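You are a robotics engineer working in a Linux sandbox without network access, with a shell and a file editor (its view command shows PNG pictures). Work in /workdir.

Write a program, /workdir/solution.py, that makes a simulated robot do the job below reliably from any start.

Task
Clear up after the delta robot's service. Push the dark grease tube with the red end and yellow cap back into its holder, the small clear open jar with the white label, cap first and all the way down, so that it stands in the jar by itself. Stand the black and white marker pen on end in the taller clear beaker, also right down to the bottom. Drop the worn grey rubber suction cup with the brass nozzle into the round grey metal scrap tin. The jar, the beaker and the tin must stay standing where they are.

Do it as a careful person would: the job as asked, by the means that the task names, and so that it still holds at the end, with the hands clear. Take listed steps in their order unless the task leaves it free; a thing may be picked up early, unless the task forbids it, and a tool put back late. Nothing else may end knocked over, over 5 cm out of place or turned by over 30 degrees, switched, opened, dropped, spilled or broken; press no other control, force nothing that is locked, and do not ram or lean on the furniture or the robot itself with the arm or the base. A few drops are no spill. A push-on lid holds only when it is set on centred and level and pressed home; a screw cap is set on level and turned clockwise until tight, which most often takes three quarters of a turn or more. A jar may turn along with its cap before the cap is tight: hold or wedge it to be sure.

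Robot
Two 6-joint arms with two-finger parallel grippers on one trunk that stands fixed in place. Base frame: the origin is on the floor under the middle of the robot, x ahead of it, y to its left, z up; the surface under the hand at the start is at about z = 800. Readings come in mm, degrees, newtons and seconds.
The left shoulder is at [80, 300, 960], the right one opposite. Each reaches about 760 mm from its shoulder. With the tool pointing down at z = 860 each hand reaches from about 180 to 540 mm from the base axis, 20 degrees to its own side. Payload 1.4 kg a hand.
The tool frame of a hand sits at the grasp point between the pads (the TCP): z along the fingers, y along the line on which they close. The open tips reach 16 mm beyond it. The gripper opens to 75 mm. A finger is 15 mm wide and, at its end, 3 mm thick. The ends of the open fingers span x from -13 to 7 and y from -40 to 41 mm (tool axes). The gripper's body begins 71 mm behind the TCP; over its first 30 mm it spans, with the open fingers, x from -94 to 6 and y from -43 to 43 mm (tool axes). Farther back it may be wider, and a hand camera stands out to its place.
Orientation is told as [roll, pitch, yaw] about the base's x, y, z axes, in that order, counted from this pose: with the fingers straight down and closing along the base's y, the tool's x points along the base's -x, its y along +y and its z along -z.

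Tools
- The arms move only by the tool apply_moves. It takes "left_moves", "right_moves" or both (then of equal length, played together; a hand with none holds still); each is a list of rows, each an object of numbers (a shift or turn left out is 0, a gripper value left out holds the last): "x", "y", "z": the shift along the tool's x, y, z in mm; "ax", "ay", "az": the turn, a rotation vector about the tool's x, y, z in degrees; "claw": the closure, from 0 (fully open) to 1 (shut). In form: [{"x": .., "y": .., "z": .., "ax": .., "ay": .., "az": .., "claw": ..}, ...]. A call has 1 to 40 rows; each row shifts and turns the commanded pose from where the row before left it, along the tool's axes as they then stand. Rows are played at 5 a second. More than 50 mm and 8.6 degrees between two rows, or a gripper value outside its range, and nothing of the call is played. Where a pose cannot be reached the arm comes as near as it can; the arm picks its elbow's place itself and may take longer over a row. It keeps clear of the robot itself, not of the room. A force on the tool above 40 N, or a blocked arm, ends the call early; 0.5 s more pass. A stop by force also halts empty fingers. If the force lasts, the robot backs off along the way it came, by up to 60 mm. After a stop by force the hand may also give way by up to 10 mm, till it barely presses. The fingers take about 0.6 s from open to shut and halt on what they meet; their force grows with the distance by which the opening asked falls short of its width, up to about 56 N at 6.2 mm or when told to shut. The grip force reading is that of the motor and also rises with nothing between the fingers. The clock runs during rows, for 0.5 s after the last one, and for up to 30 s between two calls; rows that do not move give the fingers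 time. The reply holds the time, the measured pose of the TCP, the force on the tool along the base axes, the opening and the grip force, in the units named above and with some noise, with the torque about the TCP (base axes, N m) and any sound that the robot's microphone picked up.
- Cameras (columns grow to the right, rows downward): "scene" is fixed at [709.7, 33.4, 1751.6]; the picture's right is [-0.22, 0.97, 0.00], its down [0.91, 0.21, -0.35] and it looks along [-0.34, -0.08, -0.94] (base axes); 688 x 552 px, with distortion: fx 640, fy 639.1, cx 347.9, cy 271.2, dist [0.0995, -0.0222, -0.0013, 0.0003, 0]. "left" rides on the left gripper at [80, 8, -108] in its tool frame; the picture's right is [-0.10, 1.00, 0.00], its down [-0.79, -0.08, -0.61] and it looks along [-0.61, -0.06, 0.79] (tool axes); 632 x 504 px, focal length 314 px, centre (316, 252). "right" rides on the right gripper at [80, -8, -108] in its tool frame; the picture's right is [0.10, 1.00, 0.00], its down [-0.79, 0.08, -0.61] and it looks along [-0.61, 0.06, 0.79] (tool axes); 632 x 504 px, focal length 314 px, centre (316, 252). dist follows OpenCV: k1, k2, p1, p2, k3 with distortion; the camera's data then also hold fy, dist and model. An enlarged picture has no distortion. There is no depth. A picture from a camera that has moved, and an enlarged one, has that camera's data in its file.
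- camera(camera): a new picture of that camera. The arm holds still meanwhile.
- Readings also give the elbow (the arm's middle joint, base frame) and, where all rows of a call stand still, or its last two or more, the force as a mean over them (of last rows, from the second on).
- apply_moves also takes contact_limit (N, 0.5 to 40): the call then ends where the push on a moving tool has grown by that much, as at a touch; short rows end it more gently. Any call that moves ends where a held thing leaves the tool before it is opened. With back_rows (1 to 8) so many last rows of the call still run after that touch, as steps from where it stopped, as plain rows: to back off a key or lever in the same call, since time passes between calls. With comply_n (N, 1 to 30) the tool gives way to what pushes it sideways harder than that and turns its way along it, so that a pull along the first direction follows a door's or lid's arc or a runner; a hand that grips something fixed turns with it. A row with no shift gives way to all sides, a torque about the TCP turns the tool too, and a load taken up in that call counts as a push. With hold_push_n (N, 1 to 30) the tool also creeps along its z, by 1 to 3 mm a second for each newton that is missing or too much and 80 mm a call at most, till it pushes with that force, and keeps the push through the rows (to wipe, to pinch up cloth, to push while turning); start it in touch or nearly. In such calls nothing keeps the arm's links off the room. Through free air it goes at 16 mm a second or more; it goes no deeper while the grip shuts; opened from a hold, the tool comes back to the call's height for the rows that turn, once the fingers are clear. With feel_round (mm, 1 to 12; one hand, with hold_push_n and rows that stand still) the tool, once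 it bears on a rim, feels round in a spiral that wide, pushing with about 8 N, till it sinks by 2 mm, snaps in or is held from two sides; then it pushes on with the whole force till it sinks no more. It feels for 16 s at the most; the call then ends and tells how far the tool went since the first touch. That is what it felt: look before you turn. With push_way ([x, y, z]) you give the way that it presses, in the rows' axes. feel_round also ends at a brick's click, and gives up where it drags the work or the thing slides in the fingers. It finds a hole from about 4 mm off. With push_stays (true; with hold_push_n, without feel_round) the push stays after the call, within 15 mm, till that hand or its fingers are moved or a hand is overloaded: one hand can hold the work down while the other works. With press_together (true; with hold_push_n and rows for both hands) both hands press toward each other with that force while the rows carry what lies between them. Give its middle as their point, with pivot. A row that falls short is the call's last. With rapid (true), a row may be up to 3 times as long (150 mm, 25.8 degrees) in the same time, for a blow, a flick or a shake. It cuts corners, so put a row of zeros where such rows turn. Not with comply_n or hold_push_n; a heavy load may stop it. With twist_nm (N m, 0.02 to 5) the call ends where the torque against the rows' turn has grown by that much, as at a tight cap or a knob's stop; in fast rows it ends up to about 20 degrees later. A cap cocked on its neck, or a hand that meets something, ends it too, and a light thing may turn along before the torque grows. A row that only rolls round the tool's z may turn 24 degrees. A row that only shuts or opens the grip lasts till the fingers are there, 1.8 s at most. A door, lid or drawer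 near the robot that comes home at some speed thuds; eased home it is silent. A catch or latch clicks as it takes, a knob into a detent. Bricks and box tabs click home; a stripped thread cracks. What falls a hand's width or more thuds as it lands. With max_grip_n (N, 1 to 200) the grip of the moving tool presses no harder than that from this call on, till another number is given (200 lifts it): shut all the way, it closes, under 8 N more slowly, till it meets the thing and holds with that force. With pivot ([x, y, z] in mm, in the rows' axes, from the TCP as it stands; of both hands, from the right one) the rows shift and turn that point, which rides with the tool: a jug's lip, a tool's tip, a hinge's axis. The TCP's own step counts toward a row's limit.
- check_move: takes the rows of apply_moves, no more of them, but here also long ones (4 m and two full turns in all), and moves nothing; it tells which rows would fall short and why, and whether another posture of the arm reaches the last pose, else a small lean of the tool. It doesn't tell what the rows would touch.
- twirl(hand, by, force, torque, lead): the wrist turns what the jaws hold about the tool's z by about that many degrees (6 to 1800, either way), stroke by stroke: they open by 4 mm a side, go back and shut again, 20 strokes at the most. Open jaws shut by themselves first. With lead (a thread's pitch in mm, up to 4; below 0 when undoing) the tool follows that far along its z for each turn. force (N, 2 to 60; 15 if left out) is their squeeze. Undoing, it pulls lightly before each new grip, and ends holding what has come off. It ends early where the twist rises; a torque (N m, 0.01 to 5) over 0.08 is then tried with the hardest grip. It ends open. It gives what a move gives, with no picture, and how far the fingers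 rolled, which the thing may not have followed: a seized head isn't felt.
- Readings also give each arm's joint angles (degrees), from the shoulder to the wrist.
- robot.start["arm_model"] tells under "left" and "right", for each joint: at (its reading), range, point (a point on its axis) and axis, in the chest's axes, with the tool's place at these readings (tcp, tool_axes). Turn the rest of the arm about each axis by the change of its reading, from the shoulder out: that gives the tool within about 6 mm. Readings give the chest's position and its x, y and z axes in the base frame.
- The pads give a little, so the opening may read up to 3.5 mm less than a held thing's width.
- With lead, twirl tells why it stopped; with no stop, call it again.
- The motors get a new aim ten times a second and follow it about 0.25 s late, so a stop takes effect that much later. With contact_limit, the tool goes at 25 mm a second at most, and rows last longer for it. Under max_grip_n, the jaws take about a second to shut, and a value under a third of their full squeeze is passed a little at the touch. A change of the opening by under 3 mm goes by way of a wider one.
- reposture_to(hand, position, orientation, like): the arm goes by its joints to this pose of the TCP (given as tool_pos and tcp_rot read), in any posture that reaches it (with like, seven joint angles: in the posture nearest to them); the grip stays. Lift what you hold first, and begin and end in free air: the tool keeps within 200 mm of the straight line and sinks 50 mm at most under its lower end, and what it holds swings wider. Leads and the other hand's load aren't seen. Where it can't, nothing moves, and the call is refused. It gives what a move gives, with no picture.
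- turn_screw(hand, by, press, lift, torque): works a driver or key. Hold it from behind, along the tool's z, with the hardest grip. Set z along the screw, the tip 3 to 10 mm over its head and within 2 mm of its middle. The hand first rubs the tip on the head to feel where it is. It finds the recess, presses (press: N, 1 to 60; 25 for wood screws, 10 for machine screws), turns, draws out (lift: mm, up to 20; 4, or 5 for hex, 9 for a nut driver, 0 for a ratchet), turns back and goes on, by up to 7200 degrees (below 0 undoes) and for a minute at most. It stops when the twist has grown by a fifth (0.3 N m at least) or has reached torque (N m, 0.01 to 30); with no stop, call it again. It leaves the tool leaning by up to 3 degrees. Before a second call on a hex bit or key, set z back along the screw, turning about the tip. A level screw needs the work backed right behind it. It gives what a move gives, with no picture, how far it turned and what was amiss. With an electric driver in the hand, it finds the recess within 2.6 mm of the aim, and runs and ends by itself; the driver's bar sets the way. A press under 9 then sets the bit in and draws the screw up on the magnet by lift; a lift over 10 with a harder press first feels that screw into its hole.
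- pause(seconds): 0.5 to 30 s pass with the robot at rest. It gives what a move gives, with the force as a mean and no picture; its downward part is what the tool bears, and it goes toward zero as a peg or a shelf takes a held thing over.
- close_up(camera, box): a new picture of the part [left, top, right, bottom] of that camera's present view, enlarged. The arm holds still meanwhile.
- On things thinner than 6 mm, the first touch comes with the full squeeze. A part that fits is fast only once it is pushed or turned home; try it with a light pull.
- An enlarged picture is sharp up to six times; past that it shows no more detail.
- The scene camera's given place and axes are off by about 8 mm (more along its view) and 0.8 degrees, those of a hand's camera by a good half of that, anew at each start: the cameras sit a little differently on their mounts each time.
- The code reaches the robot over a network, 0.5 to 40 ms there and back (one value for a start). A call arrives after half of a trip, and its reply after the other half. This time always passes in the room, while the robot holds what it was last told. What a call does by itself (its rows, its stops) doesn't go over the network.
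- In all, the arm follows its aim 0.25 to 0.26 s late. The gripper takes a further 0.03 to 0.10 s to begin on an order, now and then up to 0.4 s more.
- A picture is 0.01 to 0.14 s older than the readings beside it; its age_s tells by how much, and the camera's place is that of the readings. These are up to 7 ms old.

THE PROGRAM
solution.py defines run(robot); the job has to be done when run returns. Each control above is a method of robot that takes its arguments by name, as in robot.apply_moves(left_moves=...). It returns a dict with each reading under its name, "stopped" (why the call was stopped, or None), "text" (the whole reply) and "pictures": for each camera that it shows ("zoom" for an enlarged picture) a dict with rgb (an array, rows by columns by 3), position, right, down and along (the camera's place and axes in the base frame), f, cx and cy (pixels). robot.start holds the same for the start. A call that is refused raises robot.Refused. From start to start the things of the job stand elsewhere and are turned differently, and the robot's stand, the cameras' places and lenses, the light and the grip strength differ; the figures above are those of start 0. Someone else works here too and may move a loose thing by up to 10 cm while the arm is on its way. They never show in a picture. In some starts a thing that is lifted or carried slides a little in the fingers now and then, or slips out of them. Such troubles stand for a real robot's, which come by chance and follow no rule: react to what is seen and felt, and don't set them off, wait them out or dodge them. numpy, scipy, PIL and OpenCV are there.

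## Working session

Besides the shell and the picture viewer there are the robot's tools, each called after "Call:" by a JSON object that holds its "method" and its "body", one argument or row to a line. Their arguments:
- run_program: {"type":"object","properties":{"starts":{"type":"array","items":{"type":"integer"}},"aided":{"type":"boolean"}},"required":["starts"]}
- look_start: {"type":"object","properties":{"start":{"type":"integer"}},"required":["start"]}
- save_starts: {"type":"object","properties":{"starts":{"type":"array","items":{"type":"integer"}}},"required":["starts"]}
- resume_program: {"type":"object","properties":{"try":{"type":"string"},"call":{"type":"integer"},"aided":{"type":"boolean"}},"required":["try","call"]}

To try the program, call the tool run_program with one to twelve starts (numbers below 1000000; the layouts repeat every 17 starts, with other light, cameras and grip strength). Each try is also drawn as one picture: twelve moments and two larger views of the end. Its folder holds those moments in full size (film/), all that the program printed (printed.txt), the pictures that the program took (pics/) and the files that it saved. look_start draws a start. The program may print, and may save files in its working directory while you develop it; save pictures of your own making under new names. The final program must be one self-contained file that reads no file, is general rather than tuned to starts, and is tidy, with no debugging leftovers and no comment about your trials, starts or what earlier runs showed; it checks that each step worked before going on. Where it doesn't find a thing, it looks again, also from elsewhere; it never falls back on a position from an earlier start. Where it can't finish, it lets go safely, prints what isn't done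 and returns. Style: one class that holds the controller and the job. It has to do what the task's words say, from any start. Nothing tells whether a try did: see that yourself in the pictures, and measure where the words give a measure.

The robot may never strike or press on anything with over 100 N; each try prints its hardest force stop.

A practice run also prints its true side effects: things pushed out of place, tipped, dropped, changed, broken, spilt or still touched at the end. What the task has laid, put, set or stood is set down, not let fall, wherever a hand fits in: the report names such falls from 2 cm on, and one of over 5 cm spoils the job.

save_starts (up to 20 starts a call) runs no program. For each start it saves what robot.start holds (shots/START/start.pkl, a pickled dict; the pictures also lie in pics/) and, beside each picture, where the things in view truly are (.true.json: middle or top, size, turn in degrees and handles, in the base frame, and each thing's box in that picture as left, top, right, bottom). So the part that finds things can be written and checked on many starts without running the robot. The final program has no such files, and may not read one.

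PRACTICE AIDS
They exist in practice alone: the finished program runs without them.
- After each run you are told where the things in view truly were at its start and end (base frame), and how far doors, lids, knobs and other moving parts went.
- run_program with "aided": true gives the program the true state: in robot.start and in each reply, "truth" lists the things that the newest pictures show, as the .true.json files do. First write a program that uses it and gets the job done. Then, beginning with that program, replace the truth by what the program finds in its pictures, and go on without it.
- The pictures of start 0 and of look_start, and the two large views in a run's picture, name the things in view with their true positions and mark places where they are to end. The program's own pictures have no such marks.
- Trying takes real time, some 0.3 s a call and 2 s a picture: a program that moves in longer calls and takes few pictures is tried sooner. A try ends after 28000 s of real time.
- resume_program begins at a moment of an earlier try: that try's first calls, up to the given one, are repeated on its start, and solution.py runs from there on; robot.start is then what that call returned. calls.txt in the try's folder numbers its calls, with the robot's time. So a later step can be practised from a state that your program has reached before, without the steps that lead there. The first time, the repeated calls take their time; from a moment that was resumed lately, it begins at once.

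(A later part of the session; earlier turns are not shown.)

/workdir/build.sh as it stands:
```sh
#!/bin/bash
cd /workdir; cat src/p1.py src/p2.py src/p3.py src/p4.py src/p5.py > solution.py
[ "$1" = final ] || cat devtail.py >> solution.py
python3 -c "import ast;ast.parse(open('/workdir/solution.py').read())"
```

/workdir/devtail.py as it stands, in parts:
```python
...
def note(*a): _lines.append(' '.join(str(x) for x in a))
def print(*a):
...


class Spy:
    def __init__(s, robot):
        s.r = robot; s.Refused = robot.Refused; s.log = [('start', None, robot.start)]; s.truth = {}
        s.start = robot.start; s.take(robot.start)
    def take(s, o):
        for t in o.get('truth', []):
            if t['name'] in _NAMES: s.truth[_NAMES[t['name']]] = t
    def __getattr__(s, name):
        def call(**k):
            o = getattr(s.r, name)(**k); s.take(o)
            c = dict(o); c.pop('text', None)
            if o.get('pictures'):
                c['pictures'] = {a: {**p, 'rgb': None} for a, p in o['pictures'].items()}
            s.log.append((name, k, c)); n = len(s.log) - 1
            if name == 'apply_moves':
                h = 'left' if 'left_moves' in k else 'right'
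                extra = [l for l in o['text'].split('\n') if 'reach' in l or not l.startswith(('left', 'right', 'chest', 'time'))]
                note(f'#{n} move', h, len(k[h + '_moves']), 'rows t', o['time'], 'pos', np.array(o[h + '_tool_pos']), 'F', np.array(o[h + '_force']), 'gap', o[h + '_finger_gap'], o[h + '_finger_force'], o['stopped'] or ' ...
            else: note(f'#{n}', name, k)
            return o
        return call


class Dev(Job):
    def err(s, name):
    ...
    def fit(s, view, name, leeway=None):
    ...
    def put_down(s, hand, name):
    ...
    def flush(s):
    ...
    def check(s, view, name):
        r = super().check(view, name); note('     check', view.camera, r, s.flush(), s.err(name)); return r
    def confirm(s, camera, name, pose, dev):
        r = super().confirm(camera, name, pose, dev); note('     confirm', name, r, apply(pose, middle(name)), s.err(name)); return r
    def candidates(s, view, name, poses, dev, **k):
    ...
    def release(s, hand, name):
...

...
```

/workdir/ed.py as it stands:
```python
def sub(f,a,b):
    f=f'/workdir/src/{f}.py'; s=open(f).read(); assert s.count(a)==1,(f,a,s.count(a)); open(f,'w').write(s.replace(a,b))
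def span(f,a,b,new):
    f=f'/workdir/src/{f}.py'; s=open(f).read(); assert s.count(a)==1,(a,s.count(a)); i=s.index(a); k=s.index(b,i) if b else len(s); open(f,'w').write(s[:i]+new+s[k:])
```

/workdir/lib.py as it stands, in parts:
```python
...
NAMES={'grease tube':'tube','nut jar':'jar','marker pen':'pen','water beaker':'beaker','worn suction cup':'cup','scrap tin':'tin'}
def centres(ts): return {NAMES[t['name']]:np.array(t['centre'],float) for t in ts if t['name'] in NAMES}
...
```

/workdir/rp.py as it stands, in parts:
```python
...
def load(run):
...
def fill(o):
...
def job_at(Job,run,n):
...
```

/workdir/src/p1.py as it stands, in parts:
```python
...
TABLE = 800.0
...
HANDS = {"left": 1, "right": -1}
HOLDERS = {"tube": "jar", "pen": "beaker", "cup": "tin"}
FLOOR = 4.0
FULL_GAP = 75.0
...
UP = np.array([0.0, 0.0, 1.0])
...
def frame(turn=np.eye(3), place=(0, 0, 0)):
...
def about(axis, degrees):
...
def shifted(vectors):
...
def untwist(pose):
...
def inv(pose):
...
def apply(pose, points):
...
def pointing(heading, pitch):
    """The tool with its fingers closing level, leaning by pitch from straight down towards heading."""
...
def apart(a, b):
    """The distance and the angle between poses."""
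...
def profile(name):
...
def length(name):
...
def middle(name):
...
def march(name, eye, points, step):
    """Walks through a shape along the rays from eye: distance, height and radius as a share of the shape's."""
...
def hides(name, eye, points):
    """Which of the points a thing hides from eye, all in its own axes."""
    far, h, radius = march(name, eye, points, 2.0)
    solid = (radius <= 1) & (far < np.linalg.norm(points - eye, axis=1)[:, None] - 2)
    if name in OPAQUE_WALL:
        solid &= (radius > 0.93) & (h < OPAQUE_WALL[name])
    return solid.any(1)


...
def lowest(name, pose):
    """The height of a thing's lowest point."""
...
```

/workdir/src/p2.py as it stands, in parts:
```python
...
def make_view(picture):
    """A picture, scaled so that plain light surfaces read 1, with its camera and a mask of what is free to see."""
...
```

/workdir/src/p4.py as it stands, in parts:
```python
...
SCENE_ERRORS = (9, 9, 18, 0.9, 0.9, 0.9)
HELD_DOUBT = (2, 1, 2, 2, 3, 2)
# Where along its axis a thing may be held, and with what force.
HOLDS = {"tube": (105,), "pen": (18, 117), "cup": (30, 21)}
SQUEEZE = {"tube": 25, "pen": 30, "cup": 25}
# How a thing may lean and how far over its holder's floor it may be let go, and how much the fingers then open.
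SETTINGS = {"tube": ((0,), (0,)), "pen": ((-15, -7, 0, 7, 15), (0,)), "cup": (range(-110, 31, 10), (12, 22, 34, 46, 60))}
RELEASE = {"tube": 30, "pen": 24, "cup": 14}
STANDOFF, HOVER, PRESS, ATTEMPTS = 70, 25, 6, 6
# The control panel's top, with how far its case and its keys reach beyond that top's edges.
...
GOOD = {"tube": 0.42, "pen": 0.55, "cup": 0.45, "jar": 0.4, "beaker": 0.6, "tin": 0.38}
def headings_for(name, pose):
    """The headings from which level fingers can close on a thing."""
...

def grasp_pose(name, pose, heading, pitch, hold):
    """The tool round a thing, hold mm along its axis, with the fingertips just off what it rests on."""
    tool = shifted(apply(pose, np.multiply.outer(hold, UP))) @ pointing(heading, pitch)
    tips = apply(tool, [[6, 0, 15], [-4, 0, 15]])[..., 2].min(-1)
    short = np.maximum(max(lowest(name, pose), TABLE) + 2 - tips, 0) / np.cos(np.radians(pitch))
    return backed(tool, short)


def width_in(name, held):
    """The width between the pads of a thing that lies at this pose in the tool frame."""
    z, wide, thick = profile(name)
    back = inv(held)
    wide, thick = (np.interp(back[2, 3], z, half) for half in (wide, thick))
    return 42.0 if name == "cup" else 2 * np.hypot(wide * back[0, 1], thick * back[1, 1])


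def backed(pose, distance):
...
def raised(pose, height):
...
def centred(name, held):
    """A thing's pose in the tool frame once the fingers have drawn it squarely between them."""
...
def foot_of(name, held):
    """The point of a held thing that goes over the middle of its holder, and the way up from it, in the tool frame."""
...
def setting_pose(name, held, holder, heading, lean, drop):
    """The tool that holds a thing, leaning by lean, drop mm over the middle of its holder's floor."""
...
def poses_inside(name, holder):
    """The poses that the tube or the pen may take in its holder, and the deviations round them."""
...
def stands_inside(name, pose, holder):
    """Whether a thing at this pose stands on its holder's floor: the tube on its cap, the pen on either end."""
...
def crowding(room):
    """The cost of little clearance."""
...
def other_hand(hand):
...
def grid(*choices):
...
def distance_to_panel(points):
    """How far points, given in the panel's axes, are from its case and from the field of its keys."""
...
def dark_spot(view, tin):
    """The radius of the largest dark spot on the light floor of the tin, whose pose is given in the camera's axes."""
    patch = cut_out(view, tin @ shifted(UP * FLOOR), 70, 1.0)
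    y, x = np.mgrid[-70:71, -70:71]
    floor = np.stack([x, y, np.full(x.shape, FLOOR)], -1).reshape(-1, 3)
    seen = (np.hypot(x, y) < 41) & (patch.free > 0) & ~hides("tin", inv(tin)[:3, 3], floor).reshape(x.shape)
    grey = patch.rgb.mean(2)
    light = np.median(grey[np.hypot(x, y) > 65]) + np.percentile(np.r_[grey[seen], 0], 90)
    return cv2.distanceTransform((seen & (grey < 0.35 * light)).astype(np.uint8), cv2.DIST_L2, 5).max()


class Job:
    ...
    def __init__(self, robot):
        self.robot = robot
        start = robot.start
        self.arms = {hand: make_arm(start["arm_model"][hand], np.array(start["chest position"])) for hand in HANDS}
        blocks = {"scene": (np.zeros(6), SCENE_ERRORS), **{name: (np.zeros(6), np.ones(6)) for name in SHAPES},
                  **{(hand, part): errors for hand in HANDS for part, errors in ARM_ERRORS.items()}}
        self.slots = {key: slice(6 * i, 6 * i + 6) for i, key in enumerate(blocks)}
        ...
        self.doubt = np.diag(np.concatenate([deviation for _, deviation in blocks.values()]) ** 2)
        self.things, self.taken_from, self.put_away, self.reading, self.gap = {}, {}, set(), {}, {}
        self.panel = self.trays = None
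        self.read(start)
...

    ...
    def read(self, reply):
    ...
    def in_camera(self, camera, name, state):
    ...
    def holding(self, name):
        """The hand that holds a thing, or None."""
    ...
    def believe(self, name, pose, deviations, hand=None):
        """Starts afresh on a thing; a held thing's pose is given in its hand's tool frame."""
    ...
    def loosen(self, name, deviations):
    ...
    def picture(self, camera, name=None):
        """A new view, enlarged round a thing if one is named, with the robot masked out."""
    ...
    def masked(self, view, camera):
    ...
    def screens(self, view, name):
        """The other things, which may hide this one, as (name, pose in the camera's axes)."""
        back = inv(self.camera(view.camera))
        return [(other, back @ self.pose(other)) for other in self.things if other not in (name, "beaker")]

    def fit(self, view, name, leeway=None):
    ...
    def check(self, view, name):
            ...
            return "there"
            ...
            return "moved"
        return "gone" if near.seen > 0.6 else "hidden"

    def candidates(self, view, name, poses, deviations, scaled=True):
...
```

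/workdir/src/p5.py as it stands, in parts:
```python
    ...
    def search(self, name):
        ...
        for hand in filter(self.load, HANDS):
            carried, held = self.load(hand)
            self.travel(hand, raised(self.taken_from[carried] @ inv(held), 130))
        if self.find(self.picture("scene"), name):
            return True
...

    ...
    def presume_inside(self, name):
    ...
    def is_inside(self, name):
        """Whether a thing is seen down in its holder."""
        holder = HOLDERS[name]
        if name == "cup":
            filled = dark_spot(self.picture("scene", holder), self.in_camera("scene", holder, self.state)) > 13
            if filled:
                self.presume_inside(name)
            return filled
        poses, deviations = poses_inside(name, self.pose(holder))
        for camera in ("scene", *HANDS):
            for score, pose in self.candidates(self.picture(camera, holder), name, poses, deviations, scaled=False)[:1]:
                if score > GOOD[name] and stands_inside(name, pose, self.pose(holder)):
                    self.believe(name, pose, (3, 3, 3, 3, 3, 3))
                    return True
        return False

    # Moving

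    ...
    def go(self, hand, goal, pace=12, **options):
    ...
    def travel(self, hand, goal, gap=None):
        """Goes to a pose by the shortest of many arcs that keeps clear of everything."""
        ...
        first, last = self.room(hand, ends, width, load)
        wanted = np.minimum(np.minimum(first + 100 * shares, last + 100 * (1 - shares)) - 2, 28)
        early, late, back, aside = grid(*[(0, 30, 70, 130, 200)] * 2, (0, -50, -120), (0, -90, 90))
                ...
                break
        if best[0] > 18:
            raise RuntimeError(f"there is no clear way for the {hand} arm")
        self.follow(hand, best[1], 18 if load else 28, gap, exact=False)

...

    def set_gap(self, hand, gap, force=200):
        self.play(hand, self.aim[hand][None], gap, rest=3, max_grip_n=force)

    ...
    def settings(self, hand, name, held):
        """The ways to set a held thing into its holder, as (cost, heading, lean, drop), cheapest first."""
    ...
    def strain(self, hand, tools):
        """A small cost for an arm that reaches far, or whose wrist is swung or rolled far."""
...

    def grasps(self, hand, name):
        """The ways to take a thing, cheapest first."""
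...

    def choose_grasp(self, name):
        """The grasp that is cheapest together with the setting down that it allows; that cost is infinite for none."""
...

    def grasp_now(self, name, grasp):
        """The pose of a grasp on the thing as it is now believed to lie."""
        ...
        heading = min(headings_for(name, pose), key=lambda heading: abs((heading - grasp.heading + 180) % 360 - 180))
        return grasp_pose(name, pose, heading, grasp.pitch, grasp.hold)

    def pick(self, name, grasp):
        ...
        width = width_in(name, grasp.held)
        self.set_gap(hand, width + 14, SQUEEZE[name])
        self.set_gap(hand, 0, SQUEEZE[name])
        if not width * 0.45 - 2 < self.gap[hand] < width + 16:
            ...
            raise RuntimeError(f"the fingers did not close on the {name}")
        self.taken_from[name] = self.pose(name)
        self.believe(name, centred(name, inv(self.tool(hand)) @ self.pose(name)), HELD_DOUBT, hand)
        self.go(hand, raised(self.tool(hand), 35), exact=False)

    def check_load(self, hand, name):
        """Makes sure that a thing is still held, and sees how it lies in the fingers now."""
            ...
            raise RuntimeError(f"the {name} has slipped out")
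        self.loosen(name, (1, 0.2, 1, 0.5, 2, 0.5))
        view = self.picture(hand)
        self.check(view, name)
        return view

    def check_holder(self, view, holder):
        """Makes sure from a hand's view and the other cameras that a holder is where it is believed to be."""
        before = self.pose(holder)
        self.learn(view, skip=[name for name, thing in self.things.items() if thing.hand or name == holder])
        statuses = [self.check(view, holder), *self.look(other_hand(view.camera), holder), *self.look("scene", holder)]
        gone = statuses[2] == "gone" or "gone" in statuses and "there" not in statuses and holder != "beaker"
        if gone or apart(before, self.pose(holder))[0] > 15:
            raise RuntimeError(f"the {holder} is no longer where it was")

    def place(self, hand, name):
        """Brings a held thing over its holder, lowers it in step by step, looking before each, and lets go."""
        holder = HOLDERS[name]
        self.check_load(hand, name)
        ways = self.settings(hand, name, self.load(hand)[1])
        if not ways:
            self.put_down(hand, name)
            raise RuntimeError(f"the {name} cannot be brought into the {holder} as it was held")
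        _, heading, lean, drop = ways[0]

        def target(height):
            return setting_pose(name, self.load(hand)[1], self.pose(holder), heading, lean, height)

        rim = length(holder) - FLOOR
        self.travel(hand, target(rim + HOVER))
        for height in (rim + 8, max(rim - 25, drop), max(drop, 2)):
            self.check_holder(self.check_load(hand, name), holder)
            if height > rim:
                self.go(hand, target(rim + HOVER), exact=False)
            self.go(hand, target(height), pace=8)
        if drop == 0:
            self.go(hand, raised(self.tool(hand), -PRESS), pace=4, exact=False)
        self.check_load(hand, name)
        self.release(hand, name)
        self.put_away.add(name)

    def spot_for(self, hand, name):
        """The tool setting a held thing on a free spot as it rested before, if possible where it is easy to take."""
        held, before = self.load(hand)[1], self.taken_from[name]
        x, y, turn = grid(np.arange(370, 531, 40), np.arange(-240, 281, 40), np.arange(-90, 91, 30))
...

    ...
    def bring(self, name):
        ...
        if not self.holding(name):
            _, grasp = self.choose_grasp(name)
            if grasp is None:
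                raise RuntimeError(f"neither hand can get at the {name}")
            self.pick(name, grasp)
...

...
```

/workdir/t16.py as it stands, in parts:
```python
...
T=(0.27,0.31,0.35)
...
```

View /workdir/tmp/a.png

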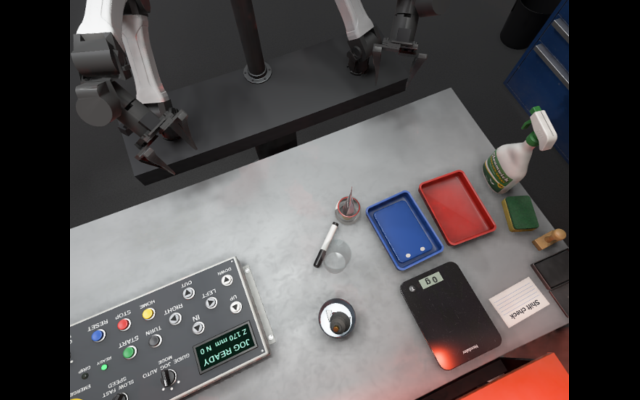

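```bash
cd /workdir && cat > e4.py <<'E'
from ed import *
# panel as a screen
sub('p1','''    far, h, radius = march(name, eye, points, 2.0)
''','''    if name == "panel":
        return (distance_to_panel(np.linspace(eye, points, 60)) == 0).any(0)
    far, h, radius = march(name, eye, points, 2.0)
''')
sub('p4','''        back = inv(self.camera(view.camera))
        return [(other, back @ self.pose(other)) for other in self.things if other not in (name, "beaker")]
''','''        others = [(other, self.pose(other)) for other in self.things if other not in (name, "beaker")]
        return [(other, inv(self.camera(view.camera)) @ pose) for other, pose in others + [("panel", self.panel)]]
''')
sub('p4','''        return "gone" if near.seen > 0.6 else "hidden"
''','''        missing = near.score < GOOD[name] * (1 if view.camera == "scene" else 0.6)
        return "gone" if missing and near.seen > (0.3 if self.holding(name) else 0.6) else "hidden"
''')
# cup in tin
sub('p4','''    return cv2.distanceTransform((seen & (grey < 0.35 * light)).astype(np.uint8), cv2.DIST_L2, 5).max()
''','''    dark = seen & (grey < 0.35 * light)
    _, labels, sizes, _ = cv2.connectedComponentsWithStats((~dark).astype(np.uint8))
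    nozzle = sizes[labels, cv2.CC_STAT_AREA] < 300
    return cv2.distanceTransform((dark | nozzle).astype(np.uint8), cv2.DIST_L2, 5).max()
''')
span('p5','''        holder = HOLDERS[name]
        if name == "cup":
            filled''','''    # Moving''','''        holder = HOLDERS[name]
        self.presume_inside(name)
        if name == "cup":
            return dark_spot(self.picture("scene", holder), self.in_camera("scene", holder, self.state)) > 13
        poses, deviations = poses_inside(name, self.pose(holder))
        for camera in ("scene", *HANDS):
            for score, pose in self.candidates(self.picture(camera, name), name, poses, deviations, scaled=False)[:1]:
                if score > GOOD[name] and stands_inside(name, pose, self.pose(holder)):
                    self.believe(name, pose, (3, 3, 3, 3, 3, 3))
                    return True
        return False

''')
# grasps
sub('p4','''HOLDS = {"tube": (105,), "pen": (18, 117), "cup": (30, 21)}
''','''HOLDS = {"tube": (105,), "pen": (18, 117), "cup": (30, 21)}
CRAMPED_HOLDS = {"tube": (12, 45, 75), "pen": (10, 25, 45, 68, 90, 110, 125), "cup": (21,)}
''')
span('p4','def grasp_pose(','def width_in','''def grasp_pose(name, pose, heading, pitch, roll, hold):
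    """The tool round a thing, hold mm along its axis, with the fingertips just off what it rests on."""
    tool = shifted(apply(pose, np.multiply.outer(hold, UP))) @ about("z", heading) @ about("x", roll) @ pointing(0, pitch)
    tips = apply(tool, [[6, 0, 15], [-4, 0, 15]])[..., 2].min(-1) - abs(tool[..., 2, 1]) * profile(name)[1].max() * 0.8
    return backed(tool, np.maximum(max(lowest(name, pose), TABLE) + 2 - tips, 0) / -tool[..., 2, 2])


''')
span('p5','    def grasps(self, hand, name):','    def choose_grasp','''    def grasps(self, hand, name, cramped=False):
        """The ways to take a thing; cramped ones open less, lean sideways or hold it elsewhere."""
        pose = self.pose(name)
        standing = abs(pose[2, 2]) > 0.8
        rolls = (-25, -12, 0, 12, 25) if cramped and (name == "cup" or not standing) else (0,)
        holds, spares = (CRAMPED_HOLDS[name], (11,)) if cramped else (HOLDS[name], (32, 22))
        heading, pitch, roll, hold, spare = grid(headings_for(name, pose), np.arange(-45, 61, 5), rolls, holds, spares)
        tools = grasp_pose(name, pose, heading, pitch, roll, hold)
        helds = inv(tools) @ pose
        widths = np.array([width_in(name, held) for held in helds])
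        gaps, room = np.minimum(widths.round() + spare, FULL_GAP), np.zeros(len(tools))
        for gap in np.unique(gaps):
            room[gaps == gap] = self.room(hand, backed(tools[gaps == gap], [[0], [25], [STANDOFF]]), gap).min(0)
        costs = crowding(room) + self.strain(hand, tools) + 0.3 * (widths + abs(roll)) + 0.1 * abs(pitch - 40 * standing)
        if name == "cup":
            askew = abs(helds[:, 1, 2])
            costs += askew * (30 - 24 * askew) + 6 * (hold != HOLDS[name][0 if standing else 1])
        return [Record(cost=costs[i], hand=hand, heading=heading[i], pitch=pitch[i], roll=roll[i], hold=hold[i],
                       gap=gaps[i], held=helds[i]) for i in np.flatnonzero(room > (-2 if cramped else 3))]

''')
sub('p5','grasp.pitch, grasp.hold)','grasp.pitch, grasp.roll, grasp.hold)')
sub('p5','''            _, grasp = self.choose_grasp(name)
            if grasp is None:
''','''            grasp = self.choose_grasp(name)[1] or self.cramped_grasp(name)
            if grasp is None:
''')
sub('p5','''    def grasp_now(''','''    def cramped_grasp(self, name):
        grasps = [grasp for hand in HANDS for grasp in self.grasps(hand, name, cramped=True)]
        return min(grasps, key=lambda grasp: grasp.cost, default=None)

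    def grasp_now(''')
sub('p5','''        self.set_gap(hand, width + 14, SQUEEZE[name])
''','''        self.set_gap(hand, min(width + 14, grasp.gap), SQUEEZE[name])
''')
sub('p5','''        self.taken_from[name] = self.pose(name)
        self.believe(name, centred(name, inv(self.tool(hand)) @ self.pose(name)), HELD_DOUBT, hand)
        self.go(hand, raised(self.tool(hand), 35), exact=False)
''','''        tool, self.taken_from[name], self.grip[hand] = self.tool(hand), self.pose(name), self.gap[hand]
        self.believe(name, centred(name, inv(tool) @ self.pose(name)), HELD_DOUBT, hand)
        lifts = np.stack([raised(tool, 35), raised(backed(tool, 25), 15)])
        self.go(hand, lifts[np.minimum(self.room(hand, lifts, self.gap[hand], self.load(hand)), 10).argmax()], exact=False)
''')
sub('p4','''self.reading, self.gap = {}, {}, set(), {}, {}
''','''self.reading, self.gap, self.grip = {}, {}, set(), {}, {}, {}
''')
span('p5','''        self.loosen(name, (1, 0.2, 1, 0.5, 2, 0.5))''','''    def check_holder''','''        self.loosen(name, (1, 0.2, 1, 0.5, 2, 0.5))
        view = self.picture(hand)
        if abs(self.gap[hand] - self.grip[hand]) > 2 or self.check(view, name) == "gone":
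            self.trace_slide(name, [view, self.picture(other_hand(hand)), self.picture("scene")])
        self.grip[hand] = self.gap[hand]
        return view

    def trace_slide(self, name, views):
        """Searches these views for how far a held thing has slid or swung between the pads."""
        hand = self.holding(name)
        held, down = self.load(hand)[1], -self.tool(hand)[2, :3] * [1, 0, 1]
        turn, slide = grid((0, *range(-90, 0, 15), *range(15, 91, 15)), (0, 18, 36))
        outward = down if name == "cup" else -foot_of(name, held)[1]
        guesses = about("y", turn) @ shifted(np.outer(slide, outward)) @ held

        def support(guess):
            self.believe(name, guess, SLID_DOUBT, hand)
            return sum(found.seen * max(found.score - 0.3, 0) for found in (self.fit(view, name) for view in views))

        supports = np.array([support(guess) for guess in guesses]) - 0.0005 * (abs(turn) + slide)
        self.believe(name, guesses[supports.argmax()], SLID_DOUBT, hand)
        for view in sorted(views, key=lambda view: -self.fit(view, name).score):
            self.check(view, name)

''')
sub('p4','''HELD_DOUBT = (2, 1, 2, 2, 3, 2)
''','''HELD_DOUBT, SLID_DOUBT = (2, 1, 2, 2, 3, 2), (7, 1.5, 7, 2, 6, 2)
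''')
span('p5','''        self.check_load(hand, name)
        ways =''','''    def spot_for''','''        self.check_load(hand, name)
        held = self.load(hand)[1]
        ways = self.settings(hand, name, held)
        if not ways:
            self.put_down(hand, name)
            raise RuntimeError(f"the {name} cannot be brought into the {holder} as it was held")
        _, heading, lean, drop = ways[0]

        def target(height):
            return setting_pose(name, self.load(hand)[1], self.pose(holder), heading, lean, height)

        rim = length(holder) - FLOOR
        self.travel(hand, target(rim + HOVER))
        for height in (rim + 8, max(rim - 25, drop), max(drop, 2)):
            self.check_holder(self.check_load(hand, name), holder)
            if name != "cup" and apart(held, self.load(hand)[1])[1] > 12:
                raise RuntimeError(f"the {name} has swung in the fingers")
            if height > rim:
                self.go(hand, target(rim + 20), exact=False)
            self.go(hand, target(height), pace=8)
        if drop == 0:
            self.go(hand, raised(self.tool(hand), -PRESS), pace=4, exact=False)
        self.release(hand, name)
        self.put_away.add(name)

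''')
sub('p4','STANDOFF, HOVER, PRESS, ATTEMPTS = 70, 25, 6, 6','STANDOFF, HOVER, PRESS, ATTEMPTS = 70, 40, 6, 8')
sub('p5','''            carried, held = self.load(hand)
            self.travel(hand, raised(self.taken_from[carried] @ inv(held), 130))
''','''            self.step_aside(hand)
''')
sub('p5','''    def set_gap(''','''    def step_aside(self, hand):
        """Takes a hand and its load to its own side of the table."""
        tool = self.tool(hand)
        x, y, turn = grid((380, 420, 460), HANDS[hand] * np.array([180, 240]), (-30, 0, 30))
        tools = shifted(np.c_[x, y, np.full(len(x), tool[2, 3])]) @ about("z", turn) @ frame(tool[:3, :3])
        self.travel(hand, tools[self.room(hand, tools, self.gap[hand], self.load(hand)).argmax()])

    def set_gap(''')
sub('p5','''last + 100 * (1 - shares)) - 2, 28)''','''last + 100 * (1 - shares)) - 2, 36 if load else 28)''')
sub('p5','''        if best[0] > 18:
''','''        if self.room(hand, best[1], width, load).min() < min(first - 5, last - 5, 6):
''')
E
python3 e4.py; python3 - <<'E'
import re
s=open('/workdir/devtail.py').read()
s=s.replace('''    def confirm(s, camera, name, pose, dev):
        r = super().confirm(camera, name, pose, dev); note('     confirm', name, r,''','''    def trace_slide(s, name, views):
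        h = s.load(s.holding(name))[1]; super().trace_slide(name, views); s.flush()
        print('SLIDE', name, untwist(s.load(s.holding(name))[1] @ inv(h)), s.err(name))
    def confirm(s, camera, name, pose, dev):
        r = super().confirm(camera, name, pose, dev); note('     confirm', name, r, f'{_last[0].score:.2f}/{_last[0].seen:.2f}',''')
s=s.replace("class Spy:","""_last = [None]; _match = match
def match(*a):
    _last[0] = _match(*a); return _last[0]


class Spy:""")
s=s.replace("note('     check', view.camera, r, s.flush(), s.err(name))","note('     check', view.camera, r, s.flush()[-60:], s.err(name))")
open('/workdir/devtail.py','w').write(s)
E
./build.sh
cat > t37.py <<'E'
from lib import *
import rp,re
# slide search replay
def views(j,L,ns):
    out=[]
    for n in ns:
        (cam,p),=rp.fill(L[n][2])['pictures'].items(); out.append(j.masked(make_view(p),cam))
    return out
for run,n,name in [('012_start18',40,'tube'),('012_start18',48,'tube'),('012_start18',66,'tube'),('011_start10',38,'tube'),('012_start19',120,'cup'),('012_start18',191,'cup'),('012_start19',77,'pen')]:
    j=rp.job_at(Job,run,n-1); L=rp.load(run); v=views(j,L,(n,n+1,n+2)); T=centres(L[n][2]['truth']); hand=j.holding(name)
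    if name=='pen':
        j.believe(name,about('y',-50)@j.load(hand)[1],HELD_DOUBT,hand)
    e0=apply(j.pose(name),middle(name))-T[name]; t=time.time(); j.trace_slide(name,v); p=j.pose(name)
    print(run,n,e0,'->',apply(p,middle(name))-T[name],'tilt',np.degrees(np.arccos(p[2,2])).round(),[t['tilt'] for t in L[n][2]['truth'] if NAMES.get(t['name'])==name],'holder',j.pose(HOLDERS[name])[:2,3]-T[HOLDERS[name]][:2] if HOLDERS[name] in T else '',[round(float(j.fit(x,name).score),2) for x in v],round(time.time()-t),flush=True)
E
timeout 550 python3 t37.py
```

```text
012_start18 40 [-0.24 -0.96 34.28] -> [1.12 1.77 0.91] tilt 2.0 [1] holder [0.37 2.59] [0.63, 0.77, 0.63] 16
012_start18 48 [ 2.19  0.11 34.48] -> [1.25 1.95 2.33] tilt 2.0 [1] holder [0.43 2.4 ] [0.62, 0.73, 0.6] 16
012_start18 66 [15.82 -4.21 29.46] -> [0.66 4.33 0.97] tilt 14.0 [15] holder [-0.75  2.26] [0.6, 0.68, 0.0] 14
011_start10 38 [-7.65 -6.16  7.3 ] -> [-5.9  -6.97  0.71] tilt 2.0 [2] holder [-6.65 -6.5 ] [0.54, 0.75, 0.0] 21
012_start19 120 [-5.49  7.97 -1.91] -> [-5.19  8.08  1.44] tilt 35.0 [35] holder [-2.19  7.03] [0.35, 0.54, 0.45] 6
012_start18 191 [-0.17 -0.72  0.5 ] -> [ -3.11  -5.14 -32.54] tilt 14.0 [32] holder [2.69 1.53] [0.02, 0.2, 0.52] 7
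012_start19 77 [29.37 23.7  23.45] -> [-0.01  7.9   0.41] tilt 179.0 [89] holder [-1.29  4.84] [0.73, 0.71, 0.67] 14
```

```bash
cd /workdir && ls && wc -l src/*.py && cat build.sh && cat src/p1.py
```

```text
base.py
build.sh
dev.py
devtail.py
e1.py
e2.py
e3.py
e4.py
ed.py
kin.py
lib.py
mont.py
pics
rp.py
runs
sh.sh
shots
solution.py
src
src_v1
start0
t1.py
t10.py
t11.py
t12.py
t13.py
t14.py
t15.py
t16.py
t17.py
t18.py
t19.py
t2.py
t20.py
t21.py
t22.py
t23.py
t3.py
t30.py
t31.py
t32.py
t33.py
t34.py
t35.py
t36.py
t37.py
t4.py
t5.py
t6.py
t7.py
t8.py
t8b.py
t9.py
tc.py
tf.py
tg.py
tk.py
tmp
tp.py
vis.py
  223 src/p1.py
  301 src/p2.py
   86 src/p3.py
  404 src/p4.py
  446 src/p5.py
 1460 total
#!/bin/bash
cd /workdir; cat src/p1.py src/p2.py src/p3.py src/p4.py src/p5.py > solution.py
[ "$1" = final ] || cat devtail.py >> solution.py
python3 -c "import ast;ast.parse(open('/workdir/solution.py').read())"
"""Stands the grease tube in its jar and the marker pen in the beaker, and drops the suction cup into the scrap tin.

Things are found by matching the edges of their shapes in the pictures. One Kalman filter holds their poses together with
the errors of the cameras and the arms. Grasps, set-down poses and paths are chosen by reach and clearance.
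Lengths are in mm, angles in degrees, poses are 4 x 4 matrices.
"""
from functools import lru_cache
from itertools import islice
from types import SimpleNamespace as Record

import cv2
import numpy as np
from scipy.spatial.transform import Rotation

TABLE = 800.0
WORKSPACE = ((270, 830), (-400, 400))
HANDS = {"left": 1, "right": -1}
HOLDERS = {"tube": "jar", "pen": "beaker", "cup": "tin"}
FLOOR = 4.0
FULL_GAP = 75.0
HAND_CAMERA = (84, 0, -113)
UP = np.array([0.0, 0.0, 1.0])
DOWNWARD = np.diag([-1.0, 1.0, -1.0])

# Solids round their own z: (z, half width, half thickness, paint from here on).
SHAPES = {
    "tube": [(0, 14.5, 14.5, "yellow"), (21.1, 14.5, 14.5, "print"), (22.1, 15.1, 15.1, "print"),
             (45, 15.4, 15.3, "print"), (65, 17.1, 13.9, "print"), (100, 21.3, 6.7, "print"), (118, 22, 2.6, "print"),
             (129.3, 22.6, 1.3, "red"), (150, 23.8, 0.7, "red")],
    "pen": [(0, 7.1, 7.1, "black"), (3, 9, 9, "black"), (48.7, 8.8, 8.8, "white"), (48.8, 8.4, 8.4, "white"),
            (127.2, 8.2, 8.2, "black"), (135, 8, 8, "black")],
    "cup": [(0, 26, 26, "grey"), (1, 26, 26, "grey"), (9, 15, 15, "grey"), (15.3, 20, 20, "grey"), (22, 15, 15, "grey"),
            (27.2, 19.5, 19.5, "grey"), (34, 11, 11, "grey"), (36.5, 11, 11, "grey"), (36.6, 6.1, 6.1, "yellow"),
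            (46, 5.8, 5.8, "yellow")],
    "jar": [(0, 33, 33, "glass"), (8, 36, 36, "glass"), (42, 36, 36, "glass"), (54, 27.5, 27.5, "glass"),
            (68, 27.5, 27.5, "glass")],
    "beaker": [(0, 30.7, 30.7, "glass"), (99.5, 38, 38, "glass")],
    "tin": [(0, 44.1, 44.1, "grey"), (60, 44.4, 44.4, "grey")],
}
# The jar's red ring (radius, height), and how high the wall of each holder hides what is behind it.
JAR_RING = (29.1, 52.5)
OPAQUE_WALL = {"jar": 50, "beaker": 0, "tin": 60}
# The outline of a finger as its own camera sees it: x, y beyond the pad, z in the tool frame.
FINGER = np.array([[8.5, 21.9, -52.2], [7.9, 12.9, -29.0], [7.2, 7.0, -13.0], [6.9, 2.4, 14.5], [5.9, 0.0, 14.7],
                   [-4.0, -0.2, 14.0], [-16.7, -0.4, -1.4], [-31.7, 0.7, -17.8]])
# What an edge is looked for in: darkness, redness, yellowness, a step of either sign, a red line.
DARK, RED, YELLOW, EITHER, LINE = range(5)
FAINT = (0.12, 0.05, 0.05, 0.1, 0.1)
MIX = np.array([[-1 / 3, -1 / 3, -1 / 3], [1, -1, 0], [0.3, 0.7, -1]], np.float32)


# Poses

def unit(v):
    return v / (np.linalg.norm(v, axis=-1, keepdims=True) + 1e-12)


def frame(turn=np.eye(3), place=(0, 0, 0)):
    pose = np.zeros(np.broadcast_shapes(np.shape(turn)[:-2], np.shape(place)[:-1]) + (4, 4))
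    pose[..., :3, :3], pose[..., :3, 3], pose[..., 3, 3] = turn, place, 1
    return pose


def turned(vectors):
    """The poses that turn by these rotation vectors."""
    matrices = Rotation.from_rotvec(np.reshape(vectors, (-1, 3)), degrees=True).as_matrix()
    return frame(matrices.reshape(np.shape(vectors)[:-1] + (3, 3)))


def about(axis, degrees):
    return turned(np.multiply.outer(degrees, np.eye(3)["xyz".index(axis)]))


def shifted(vectors):
    return frame(place=vectors)


def twist(v):
    """The pose of a shift and a rotation vector."""
    return shifted(v[..., :3]) @ turned(v[..., 3:])


def untwist(pose):
    turn = Rotation.from_matrix(pose[..., :3, :3].reshape(-1, 3, 3)).as_rotvec(degrees=True)
    return np.concatenate([pose[..., :3, 3], turn.reshape(pose.shape[:-2] + (3,))], -1)


def inv(pose):
    return np.linalg.inv(pose)


def apply(pose, points):
    points = np.asarray(points, float)
    if points.ndim == 1:
        return pose[..., :3, :3] @ points + pose[..., :3, 3]
    return points @ np.swapaxes(pose[..., :3, :3], -1, -2) + pose[..., None, :3, 3]


def around(point, motion):
    """The motion, made about a point instead of the origin."""
    return shifted(point) @ motion @ shifted(-point)


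def pointing(heading, pitch):
    """The tool with its fingers closing level, leaning by pitch from straight down towards heading."""
    return about("z", heading) @ about("y", -np.asarray(pitch, float)) @ frame(DOWNWARD)


def between(start, end, shares):
    """Poses on the straight way from start to end."""
    return start @ twist(np.multiply.outer(shares, untwist(inv(start) @ end)))


def bearing(v):
    return np.degrees(np.arctan2(v[1], v[0]))


def apart(a, b):
    """The distance and the angle between poses."""
    step = untwist(inv(a) @ b)
    return np.linalg.norm(step[..., :3], axis=-1), np.linalg.norm(step[..., 3:], axis=-1)


# Shapes

@lru_cache
def profile(name):
    return np.array([row[:3] for row in SHAPES[name]], float).T


def length(name):
    return SHAPES[name][-1][0]


def middle(name):
    return UP * (length(name) / 2 if name in SHAPES else -10)


def extent(name):
    z, wide, _ = profile(name)
    return np.hypot(z - z[-1] / 2, wide).max()


def circle(z, wide, thick, count):
    """Points on an ellipse round z and their tangents."""
    a = np.arange(count) * 2 * np.pi / count
    return (np.c_[wide * np.cos(a), thick * np.sin(a), np.full(count, z)],
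            unit(np.c_[-wide * np.sin(a), thick * np.cos(a), np.zeros(count)]))


def march(name, eye, points, step):
    """Walks through a shape along the rays from eye: distance, height and radius as a share of the shape's."""
    z, wide, thick = profile(name)
    rays = unit(points - eye)
    far = ((middle(name) - eye) * rays).sum(1)[:, None] + np.arange(-extent(name), extent(name), step)
    x, y, h = (eye[i] + rays[:, i, None] * far for i in range(3))
    radius = np.hypot(x / np.interp(h, z, wide), y / np.interp(h, z, thick))
    return far, h, np.where((h >= 0) & (h <= z[-1]), radius, np.inf)


def paint_seen(name, eye, points):
    """The row of SHAPES that the rays from eye through the points meet first, or -1."""
    _, h, radius = march(name, eye, points, 0.8)
    first = h[np.arange(len(h)), (radius <= 1).argmax(1)]
    return np.where(radius.min(1) <= 1, np.searchsorted(profile(name)[0], first, "right") - 1, -1)


def hides(name, eye, points):
    """Which of the points a thing hides from eye, all in its own axes."""
    if name == "panel":
        return (distance_to_panel(np.linspace(eye, points, 60)) == 0).any(0)
    far, h, radius = march(name, eye, points, 2.0)
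    solid = (radius <= 1) & (far < np.linalg.norm(points - eye, axis=1)[:, None] - 2)
    if name in OPAQUE_WALL:
        solid &= (radius > 0.93) & (h < OPAQUE_WALL[name])
    return solid.any(1)


def distance_to(name, points):
    """How far points, given in a thing's axes, are from it; a holder counts as its wall."""
    z, wide, thick = profile(name)
    x, y, h = np.abs(points[..., 0]), points[..., 1], points[..., 2]
    nearest = np.inf
    for offset in (-12, 0, 12) if name in ("cup", "jar") else (0,):
        level = np.clip(h + offset, 0, z[-1])
        radius = np.interp(level, z, thick)
        beside = np.hypot(np.maximum(x - np.interp(level, z, wide - thick), 0), y) - radius
        nearest = np.minimum(nearest, np.hypot(beside if name in OPAQUE_WALL else np.maximum(beside, 0), h - level))
    return nearest


def filling(name):
    """Balls (x, y, z, radius) that roughly fill a thing."""
    z, wide, thick = profile(name)
    heights = np.linspace(10, z[-1] - 8, int(z[-1] / 14))
    radii = np.maximum(np.interp(heights, z, thick), 19 if name == "cup" else 6)
    sides = np.maximum(np.interp(heights, z, wide) - radii, 0)
    return np.unique(np.concatenate([np.c_[way * sides, 0 * sides, heights, radii] for way in (1, -1)]) + 0.0, axis=0)


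def lowest(name, pose):
    """The height of a thing's lowest point."""
    rings = np.concatenate([circle(*row, 16)[0] for row in profile(name).T])
    return apply(pose, rings)[..., 2].min(-1)


def resting(name):
    """The poses in which a thing may rest on the table, with its middle over the origin."""
    standing, lying = np.eye(4)[None], about("z", np.arange(0, 360, 6 if name == "pen" else 10))
    poses = {"tube": [about("z", np.arange(0, 180, 20)), lying @ about("x", 90)],
             "pen": [lying @ about("x", 90), np.stack([np.eye(4), about("x", 180)])],
             "cup": [standing, lying[::2] @ about("x", 103)]}.get(name, [standing])
    poses = [group @ shifted(-middle(name)) for group in poses]
    return [shifted(np.outer(TABLE - lowest(name, group), UP)) @ group for group in poses]


def settled(name, pose):
    """The pose put down on the table, and upright if it nearly is."""
    if abs(pose[2, 2]) > 0.95:
        pose = shifted(pose[:3, 3]) @ about("z", bearing(pose[:3, 0])) @ about("x", 0 if pose[2, 2] > 0 else 180)
    return shifted(UP * (TABLE - lowest(name, pose))) @ pose
```

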